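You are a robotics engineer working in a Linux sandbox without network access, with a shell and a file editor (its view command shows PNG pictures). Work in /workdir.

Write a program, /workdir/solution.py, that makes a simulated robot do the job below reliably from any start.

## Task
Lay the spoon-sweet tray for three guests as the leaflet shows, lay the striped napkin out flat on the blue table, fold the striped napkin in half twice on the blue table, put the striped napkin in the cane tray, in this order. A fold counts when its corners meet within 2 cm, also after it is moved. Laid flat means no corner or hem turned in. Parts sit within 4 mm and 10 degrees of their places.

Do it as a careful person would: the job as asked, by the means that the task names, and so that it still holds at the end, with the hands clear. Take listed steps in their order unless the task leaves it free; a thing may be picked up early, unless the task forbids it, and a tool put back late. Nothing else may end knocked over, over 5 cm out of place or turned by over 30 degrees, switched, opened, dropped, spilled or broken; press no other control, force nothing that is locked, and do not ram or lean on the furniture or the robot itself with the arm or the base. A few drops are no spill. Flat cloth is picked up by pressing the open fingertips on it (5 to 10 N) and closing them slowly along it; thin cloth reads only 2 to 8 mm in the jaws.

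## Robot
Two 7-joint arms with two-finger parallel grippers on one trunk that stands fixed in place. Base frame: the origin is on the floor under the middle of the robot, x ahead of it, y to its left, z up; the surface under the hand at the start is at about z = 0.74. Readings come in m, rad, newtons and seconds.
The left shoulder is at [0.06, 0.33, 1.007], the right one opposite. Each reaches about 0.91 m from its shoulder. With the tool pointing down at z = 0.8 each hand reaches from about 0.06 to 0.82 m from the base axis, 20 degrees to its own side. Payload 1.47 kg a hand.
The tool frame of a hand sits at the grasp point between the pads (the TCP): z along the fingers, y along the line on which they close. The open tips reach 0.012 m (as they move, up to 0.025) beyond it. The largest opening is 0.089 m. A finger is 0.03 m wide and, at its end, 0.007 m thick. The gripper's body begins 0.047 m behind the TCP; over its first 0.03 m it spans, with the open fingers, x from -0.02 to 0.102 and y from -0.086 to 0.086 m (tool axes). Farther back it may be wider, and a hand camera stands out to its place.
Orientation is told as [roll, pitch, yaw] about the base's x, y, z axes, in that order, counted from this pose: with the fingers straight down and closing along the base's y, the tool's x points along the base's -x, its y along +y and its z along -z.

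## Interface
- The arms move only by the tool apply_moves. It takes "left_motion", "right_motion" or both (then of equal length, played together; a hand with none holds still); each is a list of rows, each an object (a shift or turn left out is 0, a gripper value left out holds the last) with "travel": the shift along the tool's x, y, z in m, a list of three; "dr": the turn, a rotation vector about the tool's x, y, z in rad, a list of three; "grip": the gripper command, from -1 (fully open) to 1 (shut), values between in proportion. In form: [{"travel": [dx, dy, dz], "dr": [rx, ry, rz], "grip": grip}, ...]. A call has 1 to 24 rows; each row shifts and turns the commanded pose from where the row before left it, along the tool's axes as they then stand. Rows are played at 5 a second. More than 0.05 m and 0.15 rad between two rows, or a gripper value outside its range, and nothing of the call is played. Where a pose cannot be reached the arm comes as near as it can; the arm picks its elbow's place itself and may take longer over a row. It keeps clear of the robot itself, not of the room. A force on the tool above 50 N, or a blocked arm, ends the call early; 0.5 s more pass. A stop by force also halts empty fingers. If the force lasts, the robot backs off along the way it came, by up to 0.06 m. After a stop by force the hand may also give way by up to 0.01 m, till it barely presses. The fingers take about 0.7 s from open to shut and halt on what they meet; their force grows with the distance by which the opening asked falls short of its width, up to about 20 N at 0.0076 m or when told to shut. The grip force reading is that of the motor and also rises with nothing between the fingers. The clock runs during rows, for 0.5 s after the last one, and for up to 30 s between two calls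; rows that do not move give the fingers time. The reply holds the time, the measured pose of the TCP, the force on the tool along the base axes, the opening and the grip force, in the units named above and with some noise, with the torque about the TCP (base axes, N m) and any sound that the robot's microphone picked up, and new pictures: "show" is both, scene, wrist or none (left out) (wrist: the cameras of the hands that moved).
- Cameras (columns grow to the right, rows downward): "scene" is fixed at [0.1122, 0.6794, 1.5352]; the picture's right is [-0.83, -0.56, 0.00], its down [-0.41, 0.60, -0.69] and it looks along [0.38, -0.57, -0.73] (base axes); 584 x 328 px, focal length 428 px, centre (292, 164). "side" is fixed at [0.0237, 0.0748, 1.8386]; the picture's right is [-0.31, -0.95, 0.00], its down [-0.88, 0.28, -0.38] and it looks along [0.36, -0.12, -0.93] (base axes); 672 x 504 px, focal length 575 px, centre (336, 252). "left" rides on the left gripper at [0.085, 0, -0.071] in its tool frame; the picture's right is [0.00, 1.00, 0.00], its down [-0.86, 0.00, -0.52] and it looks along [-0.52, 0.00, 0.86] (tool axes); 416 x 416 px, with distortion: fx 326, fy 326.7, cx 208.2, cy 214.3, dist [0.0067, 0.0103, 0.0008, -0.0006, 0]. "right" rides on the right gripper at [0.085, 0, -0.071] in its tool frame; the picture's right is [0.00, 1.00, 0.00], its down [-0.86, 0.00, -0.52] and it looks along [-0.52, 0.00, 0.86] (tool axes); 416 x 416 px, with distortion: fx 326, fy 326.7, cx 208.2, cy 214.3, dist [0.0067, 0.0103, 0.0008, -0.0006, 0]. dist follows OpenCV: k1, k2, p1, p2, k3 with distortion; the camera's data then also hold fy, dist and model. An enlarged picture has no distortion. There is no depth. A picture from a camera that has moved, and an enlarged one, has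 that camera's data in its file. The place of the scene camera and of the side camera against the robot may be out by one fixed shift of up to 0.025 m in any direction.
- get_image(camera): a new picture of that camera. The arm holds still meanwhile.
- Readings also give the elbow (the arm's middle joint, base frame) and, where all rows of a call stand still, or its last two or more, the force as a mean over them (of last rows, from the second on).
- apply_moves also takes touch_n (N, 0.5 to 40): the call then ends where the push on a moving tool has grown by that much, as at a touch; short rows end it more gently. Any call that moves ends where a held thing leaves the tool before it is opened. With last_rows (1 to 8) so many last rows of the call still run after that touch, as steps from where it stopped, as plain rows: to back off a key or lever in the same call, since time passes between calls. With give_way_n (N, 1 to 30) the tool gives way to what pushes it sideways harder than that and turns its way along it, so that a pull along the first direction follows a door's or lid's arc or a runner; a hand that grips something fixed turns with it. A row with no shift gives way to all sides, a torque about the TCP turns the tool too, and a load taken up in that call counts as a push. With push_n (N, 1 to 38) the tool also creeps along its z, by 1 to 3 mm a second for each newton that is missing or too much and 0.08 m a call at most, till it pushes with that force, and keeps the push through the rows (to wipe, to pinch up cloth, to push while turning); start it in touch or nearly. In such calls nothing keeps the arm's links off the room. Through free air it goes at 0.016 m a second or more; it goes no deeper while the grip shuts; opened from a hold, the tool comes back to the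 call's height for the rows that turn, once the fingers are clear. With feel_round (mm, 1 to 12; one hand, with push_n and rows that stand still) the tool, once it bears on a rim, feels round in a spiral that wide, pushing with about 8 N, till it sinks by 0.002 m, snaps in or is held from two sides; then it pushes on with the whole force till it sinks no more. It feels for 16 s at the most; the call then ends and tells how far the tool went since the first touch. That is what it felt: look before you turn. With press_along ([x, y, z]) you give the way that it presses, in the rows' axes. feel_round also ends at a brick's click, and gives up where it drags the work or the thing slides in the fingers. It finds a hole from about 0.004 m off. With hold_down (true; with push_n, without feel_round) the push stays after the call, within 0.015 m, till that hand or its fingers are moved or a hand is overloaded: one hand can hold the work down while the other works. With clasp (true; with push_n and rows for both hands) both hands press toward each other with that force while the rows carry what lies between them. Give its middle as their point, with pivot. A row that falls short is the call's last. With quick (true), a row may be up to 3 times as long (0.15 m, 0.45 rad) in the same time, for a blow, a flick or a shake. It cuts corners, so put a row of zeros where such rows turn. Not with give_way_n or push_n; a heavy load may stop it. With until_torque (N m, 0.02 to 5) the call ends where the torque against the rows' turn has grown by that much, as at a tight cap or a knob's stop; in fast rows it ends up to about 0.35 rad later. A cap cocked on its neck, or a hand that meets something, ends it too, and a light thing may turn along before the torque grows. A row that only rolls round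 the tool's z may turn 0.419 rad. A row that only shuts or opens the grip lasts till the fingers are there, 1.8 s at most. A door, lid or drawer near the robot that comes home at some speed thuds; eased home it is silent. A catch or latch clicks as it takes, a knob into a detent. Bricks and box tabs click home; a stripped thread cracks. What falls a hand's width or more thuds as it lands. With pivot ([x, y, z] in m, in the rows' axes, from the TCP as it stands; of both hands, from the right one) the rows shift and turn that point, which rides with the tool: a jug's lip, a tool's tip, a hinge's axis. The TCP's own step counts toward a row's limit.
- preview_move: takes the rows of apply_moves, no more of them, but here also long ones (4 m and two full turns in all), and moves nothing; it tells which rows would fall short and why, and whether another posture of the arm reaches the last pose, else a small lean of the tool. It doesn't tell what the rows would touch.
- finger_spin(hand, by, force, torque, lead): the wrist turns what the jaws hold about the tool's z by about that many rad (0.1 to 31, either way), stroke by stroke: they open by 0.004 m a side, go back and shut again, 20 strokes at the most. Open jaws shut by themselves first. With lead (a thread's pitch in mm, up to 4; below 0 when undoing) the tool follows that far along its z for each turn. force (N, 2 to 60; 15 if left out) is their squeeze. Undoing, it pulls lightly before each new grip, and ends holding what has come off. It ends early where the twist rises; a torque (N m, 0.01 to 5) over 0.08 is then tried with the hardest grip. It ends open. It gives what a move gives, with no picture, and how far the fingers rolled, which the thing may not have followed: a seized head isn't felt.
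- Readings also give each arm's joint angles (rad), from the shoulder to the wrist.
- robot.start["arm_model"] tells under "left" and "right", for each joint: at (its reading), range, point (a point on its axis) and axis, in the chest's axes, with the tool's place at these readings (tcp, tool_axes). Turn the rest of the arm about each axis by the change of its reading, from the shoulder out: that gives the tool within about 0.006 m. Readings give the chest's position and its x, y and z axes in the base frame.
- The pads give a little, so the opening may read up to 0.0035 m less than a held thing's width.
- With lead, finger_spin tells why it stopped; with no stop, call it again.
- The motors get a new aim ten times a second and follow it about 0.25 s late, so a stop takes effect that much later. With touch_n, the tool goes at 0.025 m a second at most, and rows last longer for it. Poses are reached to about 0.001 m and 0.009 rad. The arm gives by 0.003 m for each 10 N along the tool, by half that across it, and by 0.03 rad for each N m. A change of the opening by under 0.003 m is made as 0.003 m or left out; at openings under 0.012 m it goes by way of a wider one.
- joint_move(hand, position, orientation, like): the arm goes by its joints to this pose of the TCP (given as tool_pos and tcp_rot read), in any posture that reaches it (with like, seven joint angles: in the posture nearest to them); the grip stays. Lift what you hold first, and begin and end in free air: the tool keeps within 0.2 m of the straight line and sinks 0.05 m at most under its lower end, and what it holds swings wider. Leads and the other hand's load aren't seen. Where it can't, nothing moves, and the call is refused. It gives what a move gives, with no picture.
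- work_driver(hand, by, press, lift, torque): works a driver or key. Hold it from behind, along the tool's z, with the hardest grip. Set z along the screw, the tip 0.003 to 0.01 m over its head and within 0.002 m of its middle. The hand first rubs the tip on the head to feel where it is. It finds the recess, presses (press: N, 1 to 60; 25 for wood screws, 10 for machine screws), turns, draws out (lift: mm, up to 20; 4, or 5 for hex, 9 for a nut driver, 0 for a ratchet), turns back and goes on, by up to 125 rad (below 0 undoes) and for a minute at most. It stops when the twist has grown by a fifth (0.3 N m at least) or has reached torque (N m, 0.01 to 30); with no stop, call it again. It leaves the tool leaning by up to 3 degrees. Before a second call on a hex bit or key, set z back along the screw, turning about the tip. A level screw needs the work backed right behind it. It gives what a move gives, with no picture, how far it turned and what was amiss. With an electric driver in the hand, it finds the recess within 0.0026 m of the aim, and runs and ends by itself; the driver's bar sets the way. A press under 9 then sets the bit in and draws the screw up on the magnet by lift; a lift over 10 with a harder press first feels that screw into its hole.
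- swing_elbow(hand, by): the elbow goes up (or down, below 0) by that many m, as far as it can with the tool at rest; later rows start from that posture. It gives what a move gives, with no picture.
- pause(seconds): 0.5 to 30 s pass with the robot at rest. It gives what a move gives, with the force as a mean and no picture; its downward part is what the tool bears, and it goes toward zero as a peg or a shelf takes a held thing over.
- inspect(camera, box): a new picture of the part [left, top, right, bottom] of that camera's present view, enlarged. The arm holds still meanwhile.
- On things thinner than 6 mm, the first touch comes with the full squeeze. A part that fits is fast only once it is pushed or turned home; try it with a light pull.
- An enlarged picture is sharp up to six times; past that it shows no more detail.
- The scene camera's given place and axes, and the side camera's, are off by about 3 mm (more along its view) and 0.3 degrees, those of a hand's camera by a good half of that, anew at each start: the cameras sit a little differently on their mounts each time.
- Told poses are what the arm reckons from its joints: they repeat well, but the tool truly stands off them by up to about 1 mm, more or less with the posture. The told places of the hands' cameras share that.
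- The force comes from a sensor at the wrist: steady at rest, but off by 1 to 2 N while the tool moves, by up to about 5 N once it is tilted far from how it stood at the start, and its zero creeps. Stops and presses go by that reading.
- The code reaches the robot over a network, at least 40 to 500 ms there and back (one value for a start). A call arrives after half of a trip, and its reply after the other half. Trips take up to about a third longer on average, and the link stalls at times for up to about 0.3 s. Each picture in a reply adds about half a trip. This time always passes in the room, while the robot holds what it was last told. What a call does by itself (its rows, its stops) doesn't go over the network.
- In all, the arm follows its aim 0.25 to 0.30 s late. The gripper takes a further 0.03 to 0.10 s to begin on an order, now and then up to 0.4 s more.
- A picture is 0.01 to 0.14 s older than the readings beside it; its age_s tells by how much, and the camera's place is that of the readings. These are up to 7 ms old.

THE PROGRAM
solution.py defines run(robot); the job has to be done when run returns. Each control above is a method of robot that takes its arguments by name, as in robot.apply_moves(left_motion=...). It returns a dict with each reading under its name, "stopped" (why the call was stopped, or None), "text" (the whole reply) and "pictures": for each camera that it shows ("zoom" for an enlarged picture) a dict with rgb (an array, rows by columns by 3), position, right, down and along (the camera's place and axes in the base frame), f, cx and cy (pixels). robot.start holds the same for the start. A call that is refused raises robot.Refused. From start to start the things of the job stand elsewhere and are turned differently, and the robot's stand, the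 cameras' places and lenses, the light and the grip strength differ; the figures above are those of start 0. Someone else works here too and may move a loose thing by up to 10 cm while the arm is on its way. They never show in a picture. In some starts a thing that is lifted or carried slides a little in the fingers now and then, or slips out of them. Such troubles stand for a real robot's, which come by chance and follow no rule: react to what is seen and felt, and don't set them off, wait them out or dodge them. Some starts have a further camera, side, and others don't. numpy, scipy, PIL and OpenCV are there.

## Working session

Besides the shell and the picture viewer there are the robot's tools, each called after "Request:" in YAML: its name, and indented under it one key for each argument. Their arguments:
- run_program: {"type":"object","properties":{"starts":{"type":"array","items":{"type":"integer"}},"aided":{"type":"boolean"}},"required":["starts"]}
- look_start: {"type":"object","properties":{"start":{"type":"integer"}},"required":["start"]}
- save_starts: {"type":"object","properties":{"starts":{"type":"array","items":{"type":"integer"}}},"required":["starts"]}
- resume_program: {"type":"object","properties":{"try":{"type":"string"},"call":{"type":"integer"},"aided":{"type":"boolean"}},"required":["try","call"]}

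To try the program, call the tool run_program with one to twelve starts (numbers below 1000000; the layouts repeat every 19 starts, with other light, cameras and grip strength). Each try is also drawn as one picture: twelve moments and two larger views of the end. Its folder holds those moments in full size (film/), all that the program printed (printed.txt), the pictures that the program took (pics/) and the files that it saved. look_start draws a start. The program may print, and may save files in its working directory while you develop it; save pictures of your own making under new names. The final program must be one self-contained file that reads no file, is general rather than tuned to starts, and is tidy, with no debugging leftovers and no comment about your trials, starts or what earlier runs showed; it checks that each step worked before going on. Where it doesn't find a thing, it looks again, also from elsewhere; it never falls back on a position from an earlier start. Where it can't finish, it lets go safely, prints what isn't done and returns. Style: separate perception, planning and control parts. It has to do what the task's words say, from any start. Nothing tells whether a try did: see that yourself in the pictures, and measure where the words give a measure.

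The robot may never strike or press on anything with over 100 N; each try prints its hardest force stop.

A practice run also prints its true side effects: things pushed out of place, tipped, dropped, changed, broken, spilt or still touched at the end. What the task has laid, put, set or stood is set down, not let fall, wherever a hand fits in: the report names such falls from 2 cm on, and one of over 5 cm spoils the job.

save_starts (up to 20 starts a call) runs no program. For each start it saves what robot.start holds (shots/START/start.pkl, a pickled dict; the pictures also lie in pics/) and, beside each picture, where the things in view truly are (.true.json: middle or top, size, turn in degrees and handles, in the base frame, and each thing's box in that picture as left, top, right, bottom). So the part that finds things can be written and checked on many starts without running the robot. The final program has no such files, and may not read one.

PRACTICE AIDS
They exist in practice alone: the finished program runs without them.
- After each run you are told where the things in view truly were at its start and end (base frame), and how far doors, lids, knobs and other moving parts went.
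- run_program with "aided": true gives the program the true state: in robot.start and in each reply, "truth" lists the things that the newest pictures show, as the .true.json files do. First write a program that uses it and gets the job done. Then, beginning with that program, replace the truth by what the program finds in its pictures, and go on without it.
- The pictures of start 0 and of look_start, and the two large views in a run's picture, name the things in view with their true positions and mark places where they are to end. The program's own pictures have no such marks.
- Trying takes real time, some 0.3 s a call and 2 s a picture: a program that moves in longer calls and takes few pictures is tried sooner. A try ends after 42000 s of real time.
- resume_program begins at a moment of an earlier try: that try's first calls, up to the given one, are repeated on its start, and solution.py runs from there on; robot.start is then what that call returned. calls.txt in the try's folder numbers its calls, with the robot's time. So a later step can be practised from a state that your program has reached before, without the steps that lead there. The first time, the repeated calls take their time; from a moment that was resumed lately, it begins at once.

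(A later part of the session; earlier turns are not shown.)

```bash
cd /workdir/dev; cat p3b_napkin.py
```

```text
FINGERTIP = patch(np.linspace(-0.014, 0.014, 15), np.linspace(0.0005, 0.0065, 4))
STOW_OPENING = 0.06
PRESS_OPENING = 0.07
WIPE_OPENINGS = np.linspace(0.01, 0.066, 12)
TIP_LENGTH = 0.025
LEAN = 0.5
SCOOP_YAW, SCOOP_LEAN, SCOOP_OPENING, OVERHANG = 0.45, 0.9, 0.085, 0.044
HALF_DIAGONAL = NAPKIN_SIDE / 4 * np.sqrt(2)
HANGING_DIAGONAL = 0.166


@dataclass
class Style:
    """A way to pinch: a light push well inside the edge takes the top layer alone, a firm one takes all.
    `cover` is the share of each fingertip that lies on the cloth; `turn` turns the jaws from across a hem to along it."""
    opening: float
    push: float
    cover: float = 1.0
    inset: float = 0.0
    turn: float = 0.0


PLAIN = Style(0.038, 6, 0.55)
OTHER_STYLES = [Style(0.038, 3, inset=0.004), Style(0.038, 4, 0.5, turn=np.pi / 2), PLAIN,
                Style(0.044, 3, inset=0.025), Style(0.05, 7, inset=0.012)]
FOLD_STYLES = [Style(0.037, 7, inset=0.008), Style(0.044, 8, inset=0.008)]
CLAMP_OPENING = 0.064


def plan_site(table, solids):
    """Where the napkin can lie flat with room round it and in reach of both hands."""
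    ground, grid = Grid((0.05, -0.75), (0.95, 0.55), 0.002), Grid((0.3, -0.5), (0.7, 0.3), 0.004)
    free = 0.01 - table.gap(ground.xy)
    for solid in solids:
        free = np.minimum(free, solid.gap(ground.xy) - 0.2 * np.clip(solid.lift + solid.kind.height - 0.04, 0, 0.12))
    steps, best = np.linspace(-0.5, 0.5, 14) * NAPKIN_SIDE, None
    for yaw in np.arange(-0.4, 0.7, 0.05):
        site = Thing(NAPKIN, np.zeros(2), yaw)
        room = ground.read(free, grid.xy[:, :, None] + site.outward(patch(steps, steps))).min(-1)
        reach = np.ones(grid.shape)
        for hand, end in itertools.product(HANDS, (-1, 1)):
            out = np.linalg.norm(grid.xy + site.outward((end * 0.13, SIDE[hand] * 0.12)) - SHOULDER[hand][:2], axis=-1)
            reach = np.minimum(reach, np.minimum(0.70 - out, out - 0.24))
        merit = np.minimum(room, 0.03) + 0.05 * room + 0.2 * np.minimum(reach, 0.1) + np.minimum(reach, 0.02) - 0.02 * abs(yaw)
        cell = np.unravel_index(merit.argmax(), grid.shape)
        if best is None or merit[cell] > best[0]:
            best = merit[cell], Thing(NAPKIN, grid.xy[cell], yaw)
    return best[1]


def overview_pose(hand, spot, distance, turn=0.0):
    """A pose that looks straight down on a spot, or at a slant where that is out of reach."""
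    yaw = bearing(spot - SHOULDER[hand][:2]) + np.pi + turn
    poses = [viewing_pose(lifted(spot, 0), distance, yaw, slant, 0.1) for slant in (0.1, 0.0, 0.2, -0.1, 0.3, -0.2, -0.35)]
    return max(poses, key=lambda pose: min(reach_margin(hand, pose), 0.02))


def plan_pivot(site, solids):
    """The spot near the site where the napkin has room to turn round."""
    spots = site.xy + patch(*[np.arange(-0.08, 0.081, 0.004)] * 2)
    room = np.min([solid.gap(spots) for solid in solids], 0) - NAPKIN_SIDE / np.sqrt(2)
    return spots[(np.minimum(room, 0.012) - 0.1 * np.linalg.norm(spots - site.xy, axis=1)).argmax()]


def folding_place(site):
    """Where the napkin is to lie between its folds: near its site, and well before the right shoulder."""
    return np.array([site.xy[0] - 0.02, np.clip(site.xy[1], -0.24, -0.17)])


def near_edge(table, y):
    """The point of the table's near edge at a y."""
    track = patch(np.arange(0, 0.7, 0.001), y)
    return track[np.argmax(table.gap(track) < 0)]


def has_drop(table):
    """Whether cloth can hang down between the table and the robot's stand."""
    return near_edge(table, -0.2)[0] > STAND_FRONT + 0.055


def scooping_place(table):
    """The point of the table's edge, beside the robot's stand, where a finger can get under the folded napkin."""
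    return near_edge(table, STAND_END - 0.08)


def way_out(table):
    """The places, one after the other, by which the folded napkin's middle gets past the right shoulder
    until its open corner juts out over the table's edge."""
    edge = scooping_place(table)
    x = max(edge[0] + 0.075, 0.32)
    return [np.array([x + 0.01, -0.27]), np.array([x, -0.42]), edge + (HALF_DIAGONAL + 0.004 - OVERHANG) * heading(SCOOP_YAW)]


def plan_shift(basket, site, pivot, table, solids):
    """The shortest way to slide the cane tray well clear of where the napkin is to lie, to turn, and to go out by."""
    shifts = [length * heading(angle) for length in np.arange(0, 0.45, 0.01) for angle in np.arange(-2.4, 0.8, 0.1)]
    stops = way_out(table)
    lane = np.vstack(np.linspace(stops[:-1], stops[1:], 6))

    def room(shift):
        halfway, end = (Thing(BASKET, basket.xy + part * shift, basket.yaw) for part in (0.5, 1.0))
        edge = np.vstack([halfway.corners(), end.corners()])
        return min(site.gap(end.corners()).min() - 0.07, end.gap(pivot) - NAPKIN_SIDE / np.sqrt(2) - 0.02,
                   end.gap(lane).min() - HALF_DIAGONAL - 0.02, 2 * (0.03 - table.gap(edge).max()),
                   0.66 - dist(end.xy, SHOULDER["right"][:2]), *(solid.gap(edge).min() - 0.01 for solid in solids), 0.0)

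    return max(shifts, key=room)


def rim_grasp(basket, shift, solids):
    """The pose with the jaws astride a wall of the cane tray that is best in reach before and after a shift."""
    def merit(pose):
        ends = [pose, pose.moved(shift)]
        return (min(*(reach_margin("right", end) for end in ends), 0.04) - 0.03 * abs(unit(pose.xy - basket.xy) @ turn2(np.pi / 2) @ unit(shift))
                + min(clearance(ends, hand_points(0.03), solids).min(), 0.02))

    return max((Pose(lifted(basket.xy + 0.092 * heading(wall), 0.037), wall + turn)
                for wall in basket.yaw + np.arange(4) * np.pi / 2 for turn in (-np.pi / 2, np.pi / 2)), key=merit)


def fingertips_at(hand, xy, height, yaw, lean):
    """The pose with the shut fingertips at a point, leaning along the arm as far as its reach asks for."""
    out, best = unit(xy - SHOULDER[hand][:2]), None
    for extra in sorted(np.linspace(-0.7, 0.7, 15), key=abs) if height > 0.03 else (0.0,):
        pose = Pose([0, 0, 0], yaw, lean + extra * out)
        pose = pose.at(lifted(xy, height) - TIP_LENGTH * pose.R[:, 2])
        margin = reach_margin(hand, pose)
        if best is None or margin > best[0]:
            best = margin, pose
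        if margin > 0.008:
            break
    return best[1]


@dataclass
class Line:
    """The level line between the hands' fingertips. Its yaw is the way ahead, with the left hand on the left;
    `tilt` leans the fingers that way, and `splay` toward each other. A line without span is one hand's place."""
    middle: np.ndarray
    yaw: float
    span: float
    height: float = 0.0
    tilt: float = 0.0
    splay: float = 0.0

    @staticmethod
    def between(left, right):
        return Line((left + right) / 2, bearing(left - right) - np.pi / 2, dist(left, right))

    def end(self, hand):
        return self.middle + SIDE[hand] * self.span / 2 * heading(self.yaw + np.pi / 2)

    def moved(self, ahead, height, tilt=0.0):
        return replace(self, middle=self.middle + ahead * heading(self.yaw), height=height, tilt=tilt)

    def lean(self, hand):
        return turn2(self.yaw) @ (self.tilt, -SIDE[hand] * self.splay)

    def pose(self, hand, turn):
        return fingertips_at(hand, self.end(hand), self.height, self.yaw + turn, self.lean(hand))


def hoist(first, last):
    """Lines that lead from the table up to where the cloth hangs, rising before they go across."""
    return [replace(first, middle=first.middle + (last.middle - first.middle) * t ** 1.5, yaw=first.yaw + (last.yaw - first.yaw) * t ** 1.5,
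                    height=first.height + (last.height - first.height) * np.sin(t * np.pi / 2), tilt=last.tilt * t ** 1.5)
            for t in np.linspace(0, 1, 7)[1:]]


def touching_down(last, way, length, run, dip=0.008):
    """The two lines between which hanging cloth first touches the table, while it is already on its way."""
    lower = last.moved(-way * (length - dip + run - 0.007), length - dip)
    return [lower.moved(-way * 2.3 * (dip + 0.014), length + 0.014), lower]


def drape(last, way, length, run, dip=0.008):
    """Lines along which cloth of a length, hanging from the hands, is drawn onto the table in the way ahead (1)
    or back (-1), and is drawn on by `run` to straighten it."""
    return touching_down(last, way, length, run, dip) + [
        last.moved(-way * 0.035, 0.035, last.tilt), last.moved(0, last.height + 0.012, last.tilt), last]


def over_edge(table, last, length, aside=0.0):
    """Lines along which cloth of a length is lowered beyond the table's near edge and drawn up over it.
    Its hem then never meets the table end on, and what was bent under is pulled straight."""
    yaw = last.yaw + wrap(table.yaw - last.yaw, np.pi / 2)
    track = last.middle - np.outer(np.arange(0, 0.6, 0.002), heading((yaw + last.yaw) / 2 + aside))
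    edge, radius = replace(last, middle=track[np.argmax(table.gap(track) > 0)], yaw=yaw), length - 0.035
    return [edge.moved(-0.025, length + 0.02, -LEAN), edge.moved(-0.025, radius, -LEAN),
            *(edge.moved(radius * np.sin(angle), radius * np.cos(angle), -LEAN) for angle in (0.4, 0.9)),
            last.moved(-0.035, 0.035, last.tilt), last.moved(0, last.height + 0.012, last.tilt), last]


def through_slot(table, landing, length):
    """Lines along which hanging cloth is dipped into the slot between the robot's stand and the table, drawn up
    over the table's edge, and taken to a landing. Its hem is then bent back, so that it trails as it lands."""
    yaw = landing.yaw + wrap(table.yaw - landing.yaw, np.pi / 2)
    slot = replace(landing, middle=np.array([STAND_FRONT + 0.009, landing.span / 2 - 0.14]), yaw=yaw)
    steps = ((-0.036, 0.025), (-0.021, -0.008), (-0.001, -0.03), (0.029, -0.03), (0.06, -0.022), (0.064, 0.055))
    return [slot.moved(ahead, length + up, -LEAN) for ahead, up in steps] + [landing.moved(0, length + 0.055, -LEAN / 2)]


def room_along(lines, solids):
    """The least distance from the solids of cloth that hangs or trails from a row of lines."""
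    across = np.array([np.linspace(line.end("left"), line.end("right"), 10) for line in lines])
    return min(solid.gap(np.linspace(across[:-1], across[1:], 8)).min() for solid in solids)


@dataclass
class Pinch:
    """Where open jaws press on the cloth, and how the hand moves while they shut."""
    xy: np.ndarray
    closing: np.ndarray
    style: Style
    shift: np.ndarray = (0.0, 0.0)
    lean: np.ndarray = (0.0, 0.0)

    def pose(self, hand):
        return fingertips_at(hand, self.xy, 0.0, bearing(self.closing) + np.pi / 2, np.array(self.lean))


def pinch_near(cloth, xy, closing, style):
    """The spot nearest to a point at which both open fingertips lie on the cloth."""
    spots = xy + patch(*[np.arange(-0.07, 0.07, 0.0015)] * 2)
    axes = np.array([turn2(np.pi / 2) @ closing, closing])
    tips = [spots[:, None] + side * (FINGERTIP + (0, style.opening / 2)) @ axes for side in (-1, 1)]
    covered = np.min([(cloth.grid.read(cloth.inside, tip) > style.inset).mean(1) for tip in tips], 0)
    return spots[(np.linalg.norm(spots - xy, axis=1) + np.maximum(style.cover - covered, 0)).argmin()]


@dataclass
class Carry:
    """Cloth is pinched, taken up along some lines and laid down along others; `turns` are the tools' yaws on a line."""
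    pinches: dict
    turns: dict
    up: list
    down: list
    margin: float

    def start_pose(self, hand):
        return self.pinches[hand].pose(hand)

    def poses(self, lines):
        return {hand: [line.pose(hand, turn) for line in lines] for hand, turn in self.turns.items()}


def plan_carry(pinches, first, up, down, solids):
    """Turns each tool the way round that leaves the most room to its joints, to the things about and to the other arm."""
    options, best = {hand: [] for hand in pinches}, None
    for (hand, pinch), sign in itertools.product(pinches.items(), (1, -1)):
        pinch = replace(pinch, closing=sign * pinch.closing)
        turn = bearing(pinch.closing) + np.pi / 2 - first.yaw
        poses = [pinch.pose(hand)] + [line.pose(hand, turn) for line in up + down]
        twists = np.array([arm_posture(hand, pose)[2] for pose in poses])
        swept = poses[:1] + [a.mix(b, t) for a, b in zip(poses, poses[1:]) for t in np.arange(1, 0, -0.03 / max(dist(a.p, b.p), 0.03))]
        margin = min(*(reach_margin(hand, pose) for pose in poses), 2 - np.abs(np.diff(twists)).max(initial=0),
                     clearance(swept, hand_points(pinch.style.opening), solids).min() + 0.005)
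        options[hand].append((pinch, turn, poses, margin, np.abs(twists - np.pi).max()))
    for choice in itertools.product(*options.values()):
        chosen, turns, tracks, margins, twists = zip(*choice)
        apart = [arms_apart(dict(zip(pinches, poses))) - 0.004 for poses in zip(*tracks) if len(poses) == 2]
        margin = min([*margins, *apart])
        merit = min(margin, 0.015) - 0.001 * sum(twists)
        if best is None or merit > best[0]:
            best = merit, Carry(dict(zip(pinches, chosen)), dict(zip(pinches, turns)), up, down, margin)
    return best[1]


def plan_tug(cloth, tip, style, hanging, site, solids):
    """One hand draws a tip of the napkin across its site: low over the table, or with a length of it hanging."""
    across = turn2(np.pi / 2) @ tip.outward
    pinch, carries = Pinch(pinch_near(cloth, tip.xy, across, replace(style, cover=style.cover ** 2)), across, style), []
    first = Line(pinch.xy, bearing(tip.outward), 0.0)
    for swing, radius in itertools.product((1.1, 1.4, 0.7, 1.8, 0.0, -0.7, -1.4, -1.8, 2.4, -2.4), (0.14, 0.1)):
        last = Line(site.xy + radius * heading(first.yaw + swing), first.yaw + (1 if hanging else 0.6) * swing, 0.0, 0.006)
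        down = drape(last, 1, hanging, 0.0) if hanging else [replace(last, height=0.025), last]
        up = hoist(first, down[0]) if hanging else [replace(first, height=0.025)]
        carries.append(plan_carry({"right": pinch}, first, up, down, solids))
        if carries[-1].margin > 0.008:
            break
    return max(carries, key=lambda carry: carry.margin)


def hem_pinches(cloth, hem, style):
    """Pinches that plough up the ends of a hem, the line that the hands then hold,
    the way ahead (1) or back (-1) that leads out of the napkin, and how much of it will hang."""
    way, pinches = -np.sign((cloth.centre - hem.middle) @ heading(hem.yaw)), {}
    for hand in HANDS:
        inward = -way * heading(hem.yaw + way * SIDE[hand] * style.turn)
        pinches[hand] = Pinch(pinch_near(cloth, hem.end(hand), inward, style), inward, style, inward * style.opening / 2)
    first = Line.between(*(pinches[hand].xy + pinches[hand].shift for hand in HANDS))
    return pinches, first, way, NAPKIN_SIDE - style.opening * np.cos(style.turn) - style.inset - 0.005


def plan_spreading(cloth, left, right, style, site, table, solids):
    """Both hands take two tips, let the napkin hang from them, and draw it onto its site:
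    over the table's edge if they hold its far side."""
    (pinches, first, way, hanging), carries = hem_pinches(cloth, Line.between(left.xy, right.xy), style), []
    last = Line(site.outward((way * (hanging - NAPKIN_SIDE / 2), 0)), first.yaw + wrap(site.yaw - first.yaw), first.span, 0.004)
    landings = [over_edge(table, last, hanging, aside) for aside in (0.0, -0.2, 0.2) if way > 0 and has_drop(table)]
    landings += [drape(replace(last, middle=last.middle + aside * heading(last.yaw + np.pi / 2)), way, hanging, run)
                 for run, aside in ((0.04, 0.0), (0.02, 0.0), (0.0, 0.0), (0.0, 0.025))]
    for down in landings:
        widest = [replace(line, span=NAPKIN_SIDE + 0.006) for line in down]
        carries.append(plan_carry(pinches, first, hoist(first, down[0]), widest, solids))
        if down[0].tilt:
            carries[-1].margin = min(carries[-1].margin, room_along(widest, solids))
        if carries[-1].margin > (0.002 if down[0].tilt else 0.008):
            break
    return max(carries, key=lambda carry: carry.margin)


@dataclass
class Stroke:
    """The poses through which one hand goes while its fingertips press on the napkin."""
    hand: str
    poses: list
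    margin: float


def plan_wipe(flaw, solids):
    """As the jaws open, one finger keeps pressing on its spot and the other skims outward over a flaw."""
    anchor, wipes = lifted(flaw.xy - max(0.073, 2 * flaw.depth + 0.025) * flaw.outward, 0.001), []
    for hand, side in itertools.product(HANDS[::-1], (1, -1)):
        poses = []
        for opening in WIPE_OPENINGS:
            lean = flaw.outward * np.arcsin(OPT['gap'] / (opening + 0.007))
            pose = Pose([0, 0, 0], bearing(side * flaw.outward) - np.pi / 2, lean)
            poses.append(pose.at(anchor - pose.R @ (0.0, -side * (opening / 2 + 0.007), tip_length(opening))))
        margin = min(*(room_alone(hand, pose.moved(up=up)) for pose in poses[::len(poses) - 1] for up in (0.0, 0.05)),
                     *(clearance([pose], hand_points(opening), solids)[0] for pose, opening in zip(poses, WIPE_OPENINGS)))
        wipes.append(Stroke(hand, poses, margin))
    return max(wipes, key=lambda wipe: min(wipe.margin, 0.01))


def plan_sliding(stops, table, solids):
    """Open jaws press on the napkin's middle and take it through stops, each a place and the turn up to there."""
    strokes = []
    for hand, yaw in itertools.product(HANDS[::-1], np.arange(8) * np.pi / 4):
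        poses = [Pose(lifted(xy, tip_length(PRESS_OPENING)), yaw + turned) for xy, turned in stops]
        twists = np.array([arm_posture(hand, pose)[2] for pose in poses])
        fingertips = poses[-1].xy + np.vstack([side * (FINGERTIP + (0, PRESS_OPENING / 2)) for side in (-1, 1)]) @ turn2(poses[-1].yaw).T
        strokes.append(Stroke(hand, poses, min(*(room_alone(hand, pose) for pose in poses), 2 - np.abs(np.diff(twists)).max(),
                                               clearance(poses, hand_points(PRESS_OPENING), solids).min(),
                                               0.005 - table.gap(fingertips).max())))
    return max(strokes, key=lambda stroke: min(stroke.margin, 0.02))


def turning_at(xy, turn):
    """Stops that turn the napkin on the spot."""
    return [(xy, turn * part) for part in np.linspace(0, 1, 8)]


def edge_merit(cloth, a, b):
    """How likely two tips are the ends of one of the napkin's hems."""
    length, ahead = dist(a.xy, b.xy), turn2(np.pi / 2) @ unit(b.xy - a.xy)
    across = (cloth.outline - a.xy) @ ahead
    beyond = min(across.max(), -across.min())
    if length < 0.12:
        return -np.inf
    return (sum(tip.likeness + 0.5 * min(tip.turn, 1.4) for tip in (a, b)) - 25 * beyond
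            - (20 if cloth.share > 0.8 else 6) * max(NAPKIN_SIDE - 0.005 - length, 0) - 30 * max(length - NAPKIN_SIDE - 0.012, 0))


def choose_spreading(cloth, shunned, style, site, table, solids):
    """The carry by the likeliest hem that both hands reach, rather one that ends at none of the shunned spots,
    and the turn of the napkin that would bring a much better hem to the front."""
    def merit(pair):
        return edge_merit(cloth, *pair) - 0.3 * sum(dist(tip.xy, spot) < 0.07 for spot in shunned for tip in pair)

    pairs = sorted((pair for pair in itertools.permutations(cloth.tips(), 2) if merit(pair) > -0.5), key=merit, reverse=True)
    if not pairs:
        return None, 0.0
    best = Line.between(*(tip.xy for tip in pairs[0]))
    turn = wrap(site.yaw - best.yaw - np.pi * ((cloth.centre - best.middle) @ heading(best.yaw) < 0)) if cloth.share > 0.7 else 0.0
    for left, right in pairs:
        if abs(wrap(Line.between(left.xy, right.xy).yaw - site.yaw)) < 2.1:
            carry = plan_spreading(cloth, left, right, style, site, table, solids)
            note('EDGE', left, right, merit((left, right)), carry.margin, 'best', merit(pairs[0]))
            if carry.margin > -0.002:
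                return carry, turn * (merit(pairs[0]) > merit((left, right)) + 0.25)
    return None, turn


def plan_flip(cloth, flaw, site, solids):
    """Both hands let the napkin hang by a hem far from a flaw, lay its lower part down on its face,
    and the rest back over that."""
    corners, carries = cloth.corners(), []
    hems = [Line.between(corners[k], corners[k - step]) for k in range(4) for step in (1, 3)]
    for hem, shift in itertools.product(hems, patch((0.0, -0.04, 0.04), (0.02, -0.01))):
        if dist(hem.middle, flaw.xy) > 0.22 and abs(wrap(hem.yaw - site.yaw)) < 2.2:
            pinches, first, way, hanging = hem_pinches(cloth, replace(hem, span=hem.span - 0.008), PLAIN)
            middle, upper = Line(site.outward(shift), first.yaw + wrap(site.yaw - first.yaw), first.span), hanging - 0.17
            turning = middle.moved(-way * 0.115, upper + 0.004)
            down = touching_down(turning.moved(-way * upper, 0), -way, hanging, 0.04) + [
                turning, middle.moved(-way * 0.03, 0.03), middle.moved(0, 0.018), middle.moved(0, 0.008)]
            carries.append(plan_carry(pinches, first, hoist(first, down[0]), down, solids))
            if carries[-1].margin > 0.006:
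                break
    return max(carries, key=lambda carry: carry.margin, default=None)


def fold_pinches(line, style):
    return {hand: Pinch(line.end(hand), heading(line.yaw), style, lean=line.lean(hand)) for hand in HANDS}


def held_line(line, style):
    """The stretch of a middle line that the fingertips hold; over a short one the hands lean apart."""
    return replace(line, span=line.span - 2 * style.inset, splay=0.06 * (line.span < 0.75 * NAPKIN_SIDE))


def middle_lines(cloth):
    """The lines that the napkin can be folded along, each both ways round, with the length of the halves."""
    corners = cloth.frame()
    middles = (corners + np.roll(corners, -1, 0)) / 2
    lines = [(Line.between(middles[k], middles[k - 2]), dist(middles[k - 1], middles[k - 3]) / 2) for k in range(4)]
    return [(line, length) for line, length in lines if line.span < 2.4 * length]


def plan_fold(cloth, folds, site, table, solids):
    """Both hands pinch up the ends of the middle line that faces the robot best, let the halves hang together,
    and draw them onto the table: over its edge where there is room for that."""
    style, best = FOLD_STYLES[folds], None
    line, length = min(middle_lines(cloth), key=lambda option: abs(wrap(option[0].yaw - 0.2)))
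    first, hanging = held_line(line, style), length - style.opening / 2
    options = itertools.product((True, False), (0.0, 0.25, 0.5), patch(np.arange(-0.09, 0.07, 0.03), np.arange(-0.06, 0.1, 0.03)))
    for by_edge, yaw, shift in sorted(options, key=lambda option: (not option[0], 2 * option[1] + 10 * np.linalg.norm(option[2]))):
        middle = Line(folding_place(site) + shift, first.yaw + wrap(yaw - first.yaw), first.span - 0.003, splay=first.splay)
        half = Thing(Kind("napkin", (length / 2, first.span / 2 + style.inset), 0.0, 0.0), middle.middle, middle.yaw)
        last = middle.moved(hanging - length / 2, 0.008, -LEAN)
        landing = over_edge(table, last, hanging) if by_edge and has_drop(table) else drape(last, 1, hanging, 0.02)
        down = through_slot(table, landing[0], hanging) * (by_edge and not has_drop(table)) + landing
        raised = replace(first, height=hanging + 0.055)
        up = [raised, *hoist(raised, replace(down[0], height=raised.height))[1::2]]
        margin = min(-table.gap(half.corners()).max() - 0.01, room_along(landing, solids) - 0.015,
                     room_along(up[1:] + down, [solid for solid in solids if solid.kind is not BLOCK]) + 0.01,
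                     *(solid.gap(half.corners()).min() - 0.01 for solid in solids))
        if best and margin <= best.margin:
            continue
        carry = plan_carry(fold_pinches(first, style), first, up, down, solids)
        carry.margin = min(carry.margin, margin)
        if best is None or carry.margin > best.margin:
            best = carry
        if best.margin > 0.003:
            break
    return best


def plan_ridge(carry, bound, loose):
    """The pose in which one hand props up its end of a middle line, and the other hand's pose astride
    the far end of the ridge that this raises."""
    start, end = carry.pinches[bound], carry.pinches[loose]
    way = unit(end.xy - start.xy)
    return (replace(start, lean=0.4 * way).pose(bound).moved(up=OPT['prop']),
            replace(end, xy=end.xy - 0.012 * way, lean=-0.12 * way).pose(loose).moved(up=OPT['clamp']))


def scoop_pose(point, yaw, lean, opening=0.0):
    """The pose with the jaws one over the other, the lower fingertip at a point, and the fingers leaning the way of `yaw`."""
    pose = Pose([0, 0, 0], yaw + np.pi / 2, lean * heading(yaw))
    return pose.at(point - pose.R @ (0.0, opening / 2, tip_length(opening)))


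def plan_scoop(edge):
    """The way of the lower fingertip: down outside of a corner that juts out over a point of the table's edge,
    in under it, and up with it."""
    return [lifted(edge - out * heading(SCOOP_YAW), height) for out, height in
            ((0.066, 0.07), (0.066, -0.045), (0.015, -0.045), (0.018, -0.012), (0.012, 0.006))]


def plan_hoisting(grip, length):
    """Poses that lift a length of cloth by its corner without drawing it over the table's edge."""
    ahead = np.append(heading(SCOOP_YAW), 0.0)
    return [scoop_pose(grip + length * ((1 - np.cos(angle)) * ahead + (np.sin(angle) + 0.1 * angle ** 2) * UP),
                       SCOOP_YAW, SCOOP_LEAN * (1 - angle / 2)) for angle in np.linspace(0.3, 1.5, 5)]


def plan_stowing(length, basket, solids):
    """The napkin, hanging by its open corner, is laid on a corner of the cane tray's rim and drawn in along the diagonal."""
    strokes = []
    for yaw in basket.yaw + (np.arange(4) + 0.5) * np.pi / 2:
        ahead = np.append(heading(yaw), 0.0)
        rim, middle = lifted(basket.xy, basket.kind.height) + 0.126 * ahead, lifted(basket.xy, 0.0)
        poses = [scoop_pose(rim + 0.012 * ahead + (length + up) * UP, yaw, 0.2) for up in (0.025, -0.012)]
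        poses += [scoop_pose(rim + (length - 0.012) * (np.cos(angle) * UP - np.sin(angle) * ahead), yaw, 0.2 + 0.4 * angle)
                  for angle in (0.4, 0.8, 1.2)]
        poses += [scoop_pose(middle - (length - HALF_DIAGONAL - short) * ahead + height * UP, yaw, 0.75)
                  for short, height in ((0.018, 0.04), (0.004, 0.02))]
        twists = np.array([arm_posture("right", pose)[2] for pose in poses])
        strokes.append(Stroke("right", poses, min(*(room_alone("right", pose) for pose in poses), 2 - np.abs(np.diff(twists)).max(),
                                                  clearance(poses, hand_points(0.0), solids).min())))
    return max(strokes, key=lambda stroke: min(stroke.margin, 0.03) - 0.003 * abs(wrap(stroke.poses[0].yaw - np.pi / 2 - SCOOP_YAW)))


def plan_fetching(stripes, basket, site, solids):
    """One hand lifts the napkin out of the cane tray by any part, and draws it onto its site."""
    xy = basket.outward(np.clip(basket.inward(stripes.xy), -0.04, 0.04))
    first = Line(xy, bearing(site.xy - xy), 0.0)
    down = drape(Line(site.xy + 0.08 * heading(first.yaw), first.yaw, 0.0, 0.006), 1, 0.18, 0.0)
    pinch = Pinch(xy, heading(basket.yaw), Style(0.05, 10))
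    return plan_carry({"right": pinch}, first, [replace(first, height=0.25)], down, [solid for solid in solids if solid is not basket])
```

```bash
cd /workdir/dev; cat p1_geometry.py p4_control.py p9_run.py
```

```text
"""Lays the spoon-sweet tray, then spreads, folds and stows the striped napkin."""
import copy
import itertools
from dataclasses import dataclass, field, replace

import cv2
import numpy as np
from scipy import ndimage, optimize
from scipy.spatial.transform import Rotation

# ======================================================================================
# Geometry
# ======================================================================================

TABLE_Z = 0.74
HANDS = ("left", "right")
SIDE = {"left": 1, "right": -1}
SHOULDER = {"left": np.array([0.06, 0.33, 1.007]), "right": np.array([0.06, -0.33, 1.007])}
STAND_FRONT, STAND_END = 0.162, -0.465
TOOL_DOWN = np.diag([-1.0, 1.0, -1.0])
CAMERA_AT = np.array([0.085, 0.0, -0.071])
CAMERA_PITCH = 0.543
MAX_OPENING = 0.0887
UP = np.array([0.0, 0.0, 1.0])


class Trouble(Exception):
    """A step that cannot be completed."""


def wrap(angle, period=2 * np.pi):
    return (angle + period / 2) % period - period / 2


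def unit(v):
    v = np.asarray(v, float)
    return v / max(np.linalg.norm(v), 1e-12)


def heading(angle):
    return np.array([np.cos(angle), np.sin(angle)])


def bearing(v):
    return float(np.arctan2(v[1], v[0]))


def turn2(angle):
    c, s = np.cos(angle), np.sin(angle)
    return np.array([[c, -s], [s, c]])


def dist(a, b):
    return float(np.linalg.norm(np.asarray(a, float) - np.asarray(b, float)))


def patch(xs, ys):
    return np.array(list(itertools.product(np.atleast_1d(xs), np.atleast_1d(ys))))


def lifted(xy, height):
    """Table points raised to a height over the table top."""
    xy = np.asarray(xy, float)[..., :2]
    z = np.broadcast_to(TABLE_Z + np.asarray(height, float), xy.shape[:-1])
    return np.concatenate([xy, z[..., None]], -1)


def rotation(vector):
    return cv2.Rodrigues(np.asarray(vector, float))[0]


class Pose:
    """A tool pose: place, turn about the vertical, and the way the fingers lean from straight down."""

    def __init__(self, p, yaw=0.0, lean=(0.0, 0.0)):
        self.p, self.yaw, self.lean = np.array(p, float), float(yaw), np.array(lean, float)
        self.R = rotation([self.lean[1], -self.lean[0], 0.0]) @ rotation([0.0, 0.0, self.yaw]) @ TOOL_DOWN

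    @staticmethod
    def from_axes(p, R, near_yaw):
        z = R[:, 2]
        lean = unit(z[:2]) * np.arctan2(np.hypot(z[0], z[1]), -z[2])
        upright = rotation([lean[1], -lean[0], 0.0]).T @ R @ TOOL_DOWN
        return Pose(p, near_yaw + wrap(bearing(upright[:, 0]) - near_yaw), lean)

    @property
    def xy(self):
        return self.p[:2]

    @property
    def height(self):
        return self.p[2] - TABLE_Z

    def at(self, p):
        return Pose(p, self.yaw, self.lean)

    def moved(self, xy=(0.0, 0.0), up=0.0):
        return self.at(self.p + [xy[0], xy[1], up])

    def at_height(self, height):
        return self.at(lifted(self.p, height))

    def mix(self, other, t):
        return Pose(self.p + (other.p - self.p) * t, self.yaw + (other.yaw - self.yaw) * t,
                    self.lean + (other.lean - self.lean) * t)


def arm_links(hand, pose):
    """With the elbow up: the wrist's place from the shoulder, and the ways of the forearm and of the link after it."""
    z = pose.R[:, 2]
    flange = pose.p - 0.247 * z - SHOULDER[hand]
    out = unit([flange[0], flange[1], 0.0])
    link = unit(out - (out @ z) * z)
    for _ in range(4):
        wrist = flange - 0.076 * link
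        span = np.linalg.norm(wrist)
        ahead = wrist / span
        upward = unit(UP - ahead[2] * ahead)
        dip = np.arccos(np.clip((0.3512 ** 2 + span ** 2 - 0.2977 ** 2) / (2 * 0.3512 * span), -1, 1)) + 0.2225
        forearm = np.cos(dip) * ahead - np.sin(dip) * upward
        link = unit(forearm - (forearm @ z) * z)
    return wrist, forearm, link


def arm_posture(hand, pose):
    """The distance from shoulder to wrist, the wrist's bend, and the tool's turn on the wrist."""
    wrist, forearm, link = arm_links(hand, pose)
    bend = np.arccos(np.clip(forearm @ pose.R[:, 2], -1, 1)) * np.sign(link[:2] @ wrist[:2])
    turn = np.arctan2(link @ -pose.R[:, 1], link @ -pose.R[:, 0]) % (2 * np.pi)
    return np.linalg.norm(wrist), bend, turn


def arms_apart(poses):
    """The room between the two arms, from the shoulders to the hands' cameras."""
    points, radii = [], np.array([0.115, 0.1, 0.09] + [0.055] * 7 + [0.05, 0.045, 0.025])
    for hand in HANDS:
        pose, (wrist, forearm, _) = poses[hand], arm_links(hand, poses[hand])
        points.append(np.vstack([SHOULDER[hand] + np.outer((0.0, 0.33, 0.66), wrist - 0.28 * forearm),
                                 SHOULDER[hand] + wrist - np.outer((0.28, 0.21, 0.14, 0.07, 0.0), forearm),
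                                 pose.p - np.outer((0.247, 0.18, 0.12, 0.07), pose.R[:, 2]), pose.p + pose.R @ CAMERA_AT]))
    return (np.linalg.norm(points[0][:, None] - points[1], axis=-1) - radii[:, None] - radii).min()


def reach_margin(hand, pose):
    """Positive where the arm takes the pose with room to spare; roughly in metres."""
    span, bend, turn = arm_posture(hand, pose)
    return min(0.638 - span, span - 0.165, 0.1 * (bend - 0.2), 0.1 * (np.pi - 0.2 - abs(turn - np.pi)))


def wound(hand, pose):
    """The same pose, with its yaw counted on the branch that the wrist's last joint can follow."""
    ahead = bearing(pose.p - 0.2 * pose.R[:, 2] - SHOULDER[hand])
    near = ahead + arm_posture(hand, pose)[2]
    return Pose(pose.p, near + wrap(pose.yaw - near), pose.lean)


def viewing_pose(target, distance, yaw, slant, row=0.0):
    """The tool pose whose camera sees a point from that distance, `slant` off the vertical toward `yaw`,
    `row` rad above the picture's middle."""
    pose = Pose([0, 0, 0], yaw, heading(yaw) * (slant + row - CAMERA_PITCH))
    sight = np.append(heading(yaw) * np.sin(slant), -np.cos(slant))
    return pose.at(np.asarray(target, float) - distance * sight - pose.R @ CAMERA_AT)


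def tip_length(opening):
    """How far the fingertips reach beyond the TCP."""
    return float(np.interp(opening, [0.0, 0.02, 0.04, 0.05, 0.062, 0.075, MAX_OPENING],
                           [0.0248, 0.025, 0.024, 0.0228, 0.0208, 0.0175, 0.012]))

# ======================================================================================
# Control
# ======================================================================================

ROW_TIME = 0.2
ROWS_PER_CALL = 24
ROW_TURN = 0.14
STILL = {"travel": [0.0, 0.0, 0.0]}


def grip_command(opening):
    return float(np.clip(1 - 2 * opening / MAX_OPENING, -1, 1))


def row_between(a, b):
    return {"travel": (a.R.T @ (b.p - a.p)).tolist(), "dr": Rotation.from_matrix(a.R.T @ b.R).as_rotvec().tolist()}


class Arms:
    """Moves the hands along straight stretches and keeps the newest readings."""

    def __init__(self, robot):
        self.robot = robot
        self.readings = robot.start

    def pose(self, hand):
        p = np.array(self.readings[hand + "_tool_pos"])
        R = Rotation.from_euler("xyz", self.readings[hand + "_tcp_rot"]).as_matrix() @ TOOL_DOWN
        last_joint = self.readings[hand + "_joint angles"][6] * (1 if hand == "left" else -1)
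        return Pose.from_axes(p, R, bearing(p - 0.2 * R[:, 2] - SHOULDER[hand]) + np.pi + last_joint)

    def opening(self, hand):
        return self.readings[hand + "_width"]

    def squeeze(self, hand):
        return self.readings[hand + "_grip_force"]

    def force(self, hand):
        return np.array(self.readings[hand + "_ft_force"])

    def play(self, rows, **options):
        """Plays rows and tells how the call ended: done, touch, lost, short or blocked."""
        self.readings = self.robot.apply_moves(**{hand + "_motion": r for hand, r in rows.items()}, **options)
        stopped = self.readings["stopped"]
        if stopped:
            return "touch" if "as was asked" in stopped else "lost" if "held" in stopped else "blocked"
        return "short" if "out of reach" in self.readings["text"] else "done"

    def rows(self, ways, speed, opening=None):
        """Rows of equal number that take each hand through its poses."""
        tracks = {hand: [self.pose(hand)] for hand in ways}
        for goals in zip(*ways.values()):
            goals = {hand: wound(hand, goal) for hand, goal in zip(ways, goals)}
            steps = 1
            for hand, b in goals.items():
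                a = tracks[hand][-1]
                steps = max(steps, dist(a.p, b.p) / (speed * ROW_TIME),
                            (abs(b.yaw - a.yaw) + dist(a.lean, b.lean)) / ROW_TURN)
            steps = int(np.ceil(steps))
            for hand, b in goals.items():
                a = tracks[hand][-1]
                tracks[hand] += [a.mix(b, (i + 1) / steps) for i in range(steps)]
        grip = {} if opening is None else {"grip": grip_command(opening)}
        return {hand: [dict(row_between(a, b), **grip) for a, b in zip(track, track[1:])] for hand, track in tracks.items()}

    def follow(self, ways, speed=0.22, opening=None, **options):
        rows = self.rows(ways, speed, opening)
        count = len(next(iter(rows.values())))
        for first in range(0, count, ROWS_PER_CALL):
            outcome = self.play({hand: r[first:first + ROWS_PER_CALL] for hand, r in rows.items()}, **options)
            if outcome != "done":
                return outcome
        return "done"

    def go(self, hand, *poses, **options):
        return self.follow({hand: poses}, **options)

    def settle(self, hand, pose, point=(0.0, 0.0, 0.0), tolerance=0.0004):
        """Takes out what the joints' friction leaves of a move, judged at a point that rides with the tool."""
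        for _ in range(4):
            now = self.pose(hand)
            off = pose.p + pose.R @ point - now.p - now.R @ point
            if np.linalg.norm(off * [1, 1, 0.3]) < tolerance:
                break
            self.go(hand, now.at(now.p + off))

    def set_opening(self, hands, opening, rows=2, **options):
        """Opens or shuts the jaws evenly over a number of rows."""
        ramps = {hand: np.linspace(grip_command(self.opening(hand)), grip_command(opening), rows + 1)[1:]
                 for hand in hands}
        return self.play({hand: [{"grip": float(g)} for g in ramp] for hand, ramp in ramps.items()}, **options)

    def rest(self, seconds=0.5):
        self.readings = self.robot.pause(seconds=seconds)

    def raise_elbow(self, hand):
        """Swings the elbow back over the line from shoulder to hand if it has drifted aside."""
        pose = self.pose(hand)
        ahead = unit((pose.p - 0.247 * pose.R[:, 2] - SHOULDER[hand])[:2])
        elbow = np.array(self.readings[hand + "_elbow"]) - SHOULDER[hand]
        if abs(ahead[0] * elbow[1] - ahead[1] * elbow[0]) > 0.06:
            try:
                self.readings = self.robot.swing_elbow(hand=hand, by=0.15)
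            except self.robot.Refused:
                pass

    def unwind(self, hand):
        """Where the shoulder has wound up, brings it back with the hand staying where it is, high in free air."""
        joints, pose = list(self.readings[hand + "_joint angles"]), self.pose(hand)
        if abs(joints[2]) > 0.6:
            joints[:3] = -SIDE[hand] * bearing(arm_links(hand, pose)[0]), 0.0, 0.0
            joints[4] = 0.0
            try:
                self.readings = self.robot.joint_move(hand=hand, position=self.readings[hand + "_tool_pos"],
                                                      orientation=self.readings[hand + "_tcp_rot"], like=joints)
            except self.robot.Refused:
                pass
            note('UNWIND', hand, self.readings[hand + "_joint angles"])

    def picture(self, hand):
        return self.robot.get_image(camera=hand)["pictures"][hand]


class Setback(Exception):
    """An attempt that failed in a way that another one may mend."""


def persist(complaint, step, *arguments, attempts=6):
    """Repeats a step after each setback, and gives up with the complaint in the end."""
    for _ in range(attempts):
        try:
            return step(*arguments)
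        except Setback as setback:
            note('SETBACK', setback)
            reason = setback
    raise Trouble(f"{complaint}: {reason}")


class Bench:
    """The arms, their cameras and the scene: looking, and getting about."""

    def __init__(self, robot):
        self.arms, self.scene = Arms(robot), Scene()
        self.mounts = {hand: np.zeros(6) for hand in HANDS}
        self.tints = {hand: TABLE_TINT for hand in HANDS}
        self.calibrated = set()

    def look(self, hand):
        arms = self.arms
        view = View(arms.picture(hand), hand, arms.pose(hand), arms.opening(hand), self.mounts[hand], self.tints[hand])
        self.tints[hand] = view.tint
        return view

    def travel(self, hand, goal, opening=None, load=np.zeros((0, 3)), solids=None):
        """Takes a hand, with the points of its load, over whatever stands in between."""
        start = self.arms.pose(hand)
        body = np.vstack([hand_points(self.arms.opening(hand) if opening is None else opening), load])
        route = plan_route(hand, start, goal, body, self.scene.solids() if solids is None else solids)
        if opening is not None and route[0].height > start.height + 0.005:
            self.arms.go(hand, route[0])
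        outcome = self.arms.go(hand, *route, opening=opening)
        if outcome == "short":
            self.arms.raise_elbow(hand)
            outcome = self.arms.go(hand, *route[-2:])
        return outcome

    def park(self, hand):
        if dist(self.arms.pose(hand).p, PARKED[hand].p) > 0.02:
            self.travel(hand, PARKED[hand])
        self.arms.unwind(hand)

    def take_turn(self, hand):
        """Clears the table for one hand."""
        self.park(HANDS[hand == "left"])

    def survey(self):
        """Looks the whole table over with both hands, from other places again while something is missing."""
        arms = self.arms
        arms.follow({hand: [arms.pose(hand).at_height(0.36)] for hand in HANDS})
        arms.follow({hand: [survey_pose(hand, SURVEY_SPOTS[hand][0], 0.1)] for hand in HANDS}, opening=MAX_OPENING)
        for shift, slant in ((0.0, 0.1), (0.06, -0.1)):
            views = []
            for hand in HANDS:
                arms.raise_elbow(hand)
                for spot in SURVEY_SPOTS[hand]:
                    arms.go(hand, survey_pose(hand, np.add(spot, shift), slant))
                    views.append(self.look(hand))
                arms.go(hand, PARKED[hand])
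            if self.scene.survey(views):
                break
        note('survey', [(t.kind.name, t.xy, round(t.yaw, 2), round(getattr(t, 'match', 0), 2)) for t in self.scene.standing()])
        return views

    def calibrate(self, hand, tray):
        """Finds how a hand's camera truly sits, from views of a tray with the tool turned on the spot."""
        if hand in self.calibrated:
            return
        views = []
        for pose in calibration_poses(hand, tray, self.scene.solids()):
            self.travel(hand, pose, MAX_OPENING)
            view, before = self.look(hand), tray.xy
            if self.scene.refresh(view, tray):
                views = (views if dist(before, tray.xy) < 0.009 else []) + [view.without(self.scene.upright())]
        if len(views) >= 3:
            found = fit(views, tray, (0.008, 0.004, 0.002, 0.002), mount=self.mounts[hand])
            tray.xy, tray.yaw = found.xy, found.yaw
            self.calibrated.add(hand)
            note('mount', hand, self.mounts[hand] * 1000, found.score)


def run(robot):
    bench = Bench(robot)
    try:
        bench.survey()
        TrayLayer(bench).lay()
        NapkinFolder(bench).tidy_away()
    except Trouble as trouble:
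        print("Not done:", trouble)
    for hand in HANDS:
        bench.park(hand)
```

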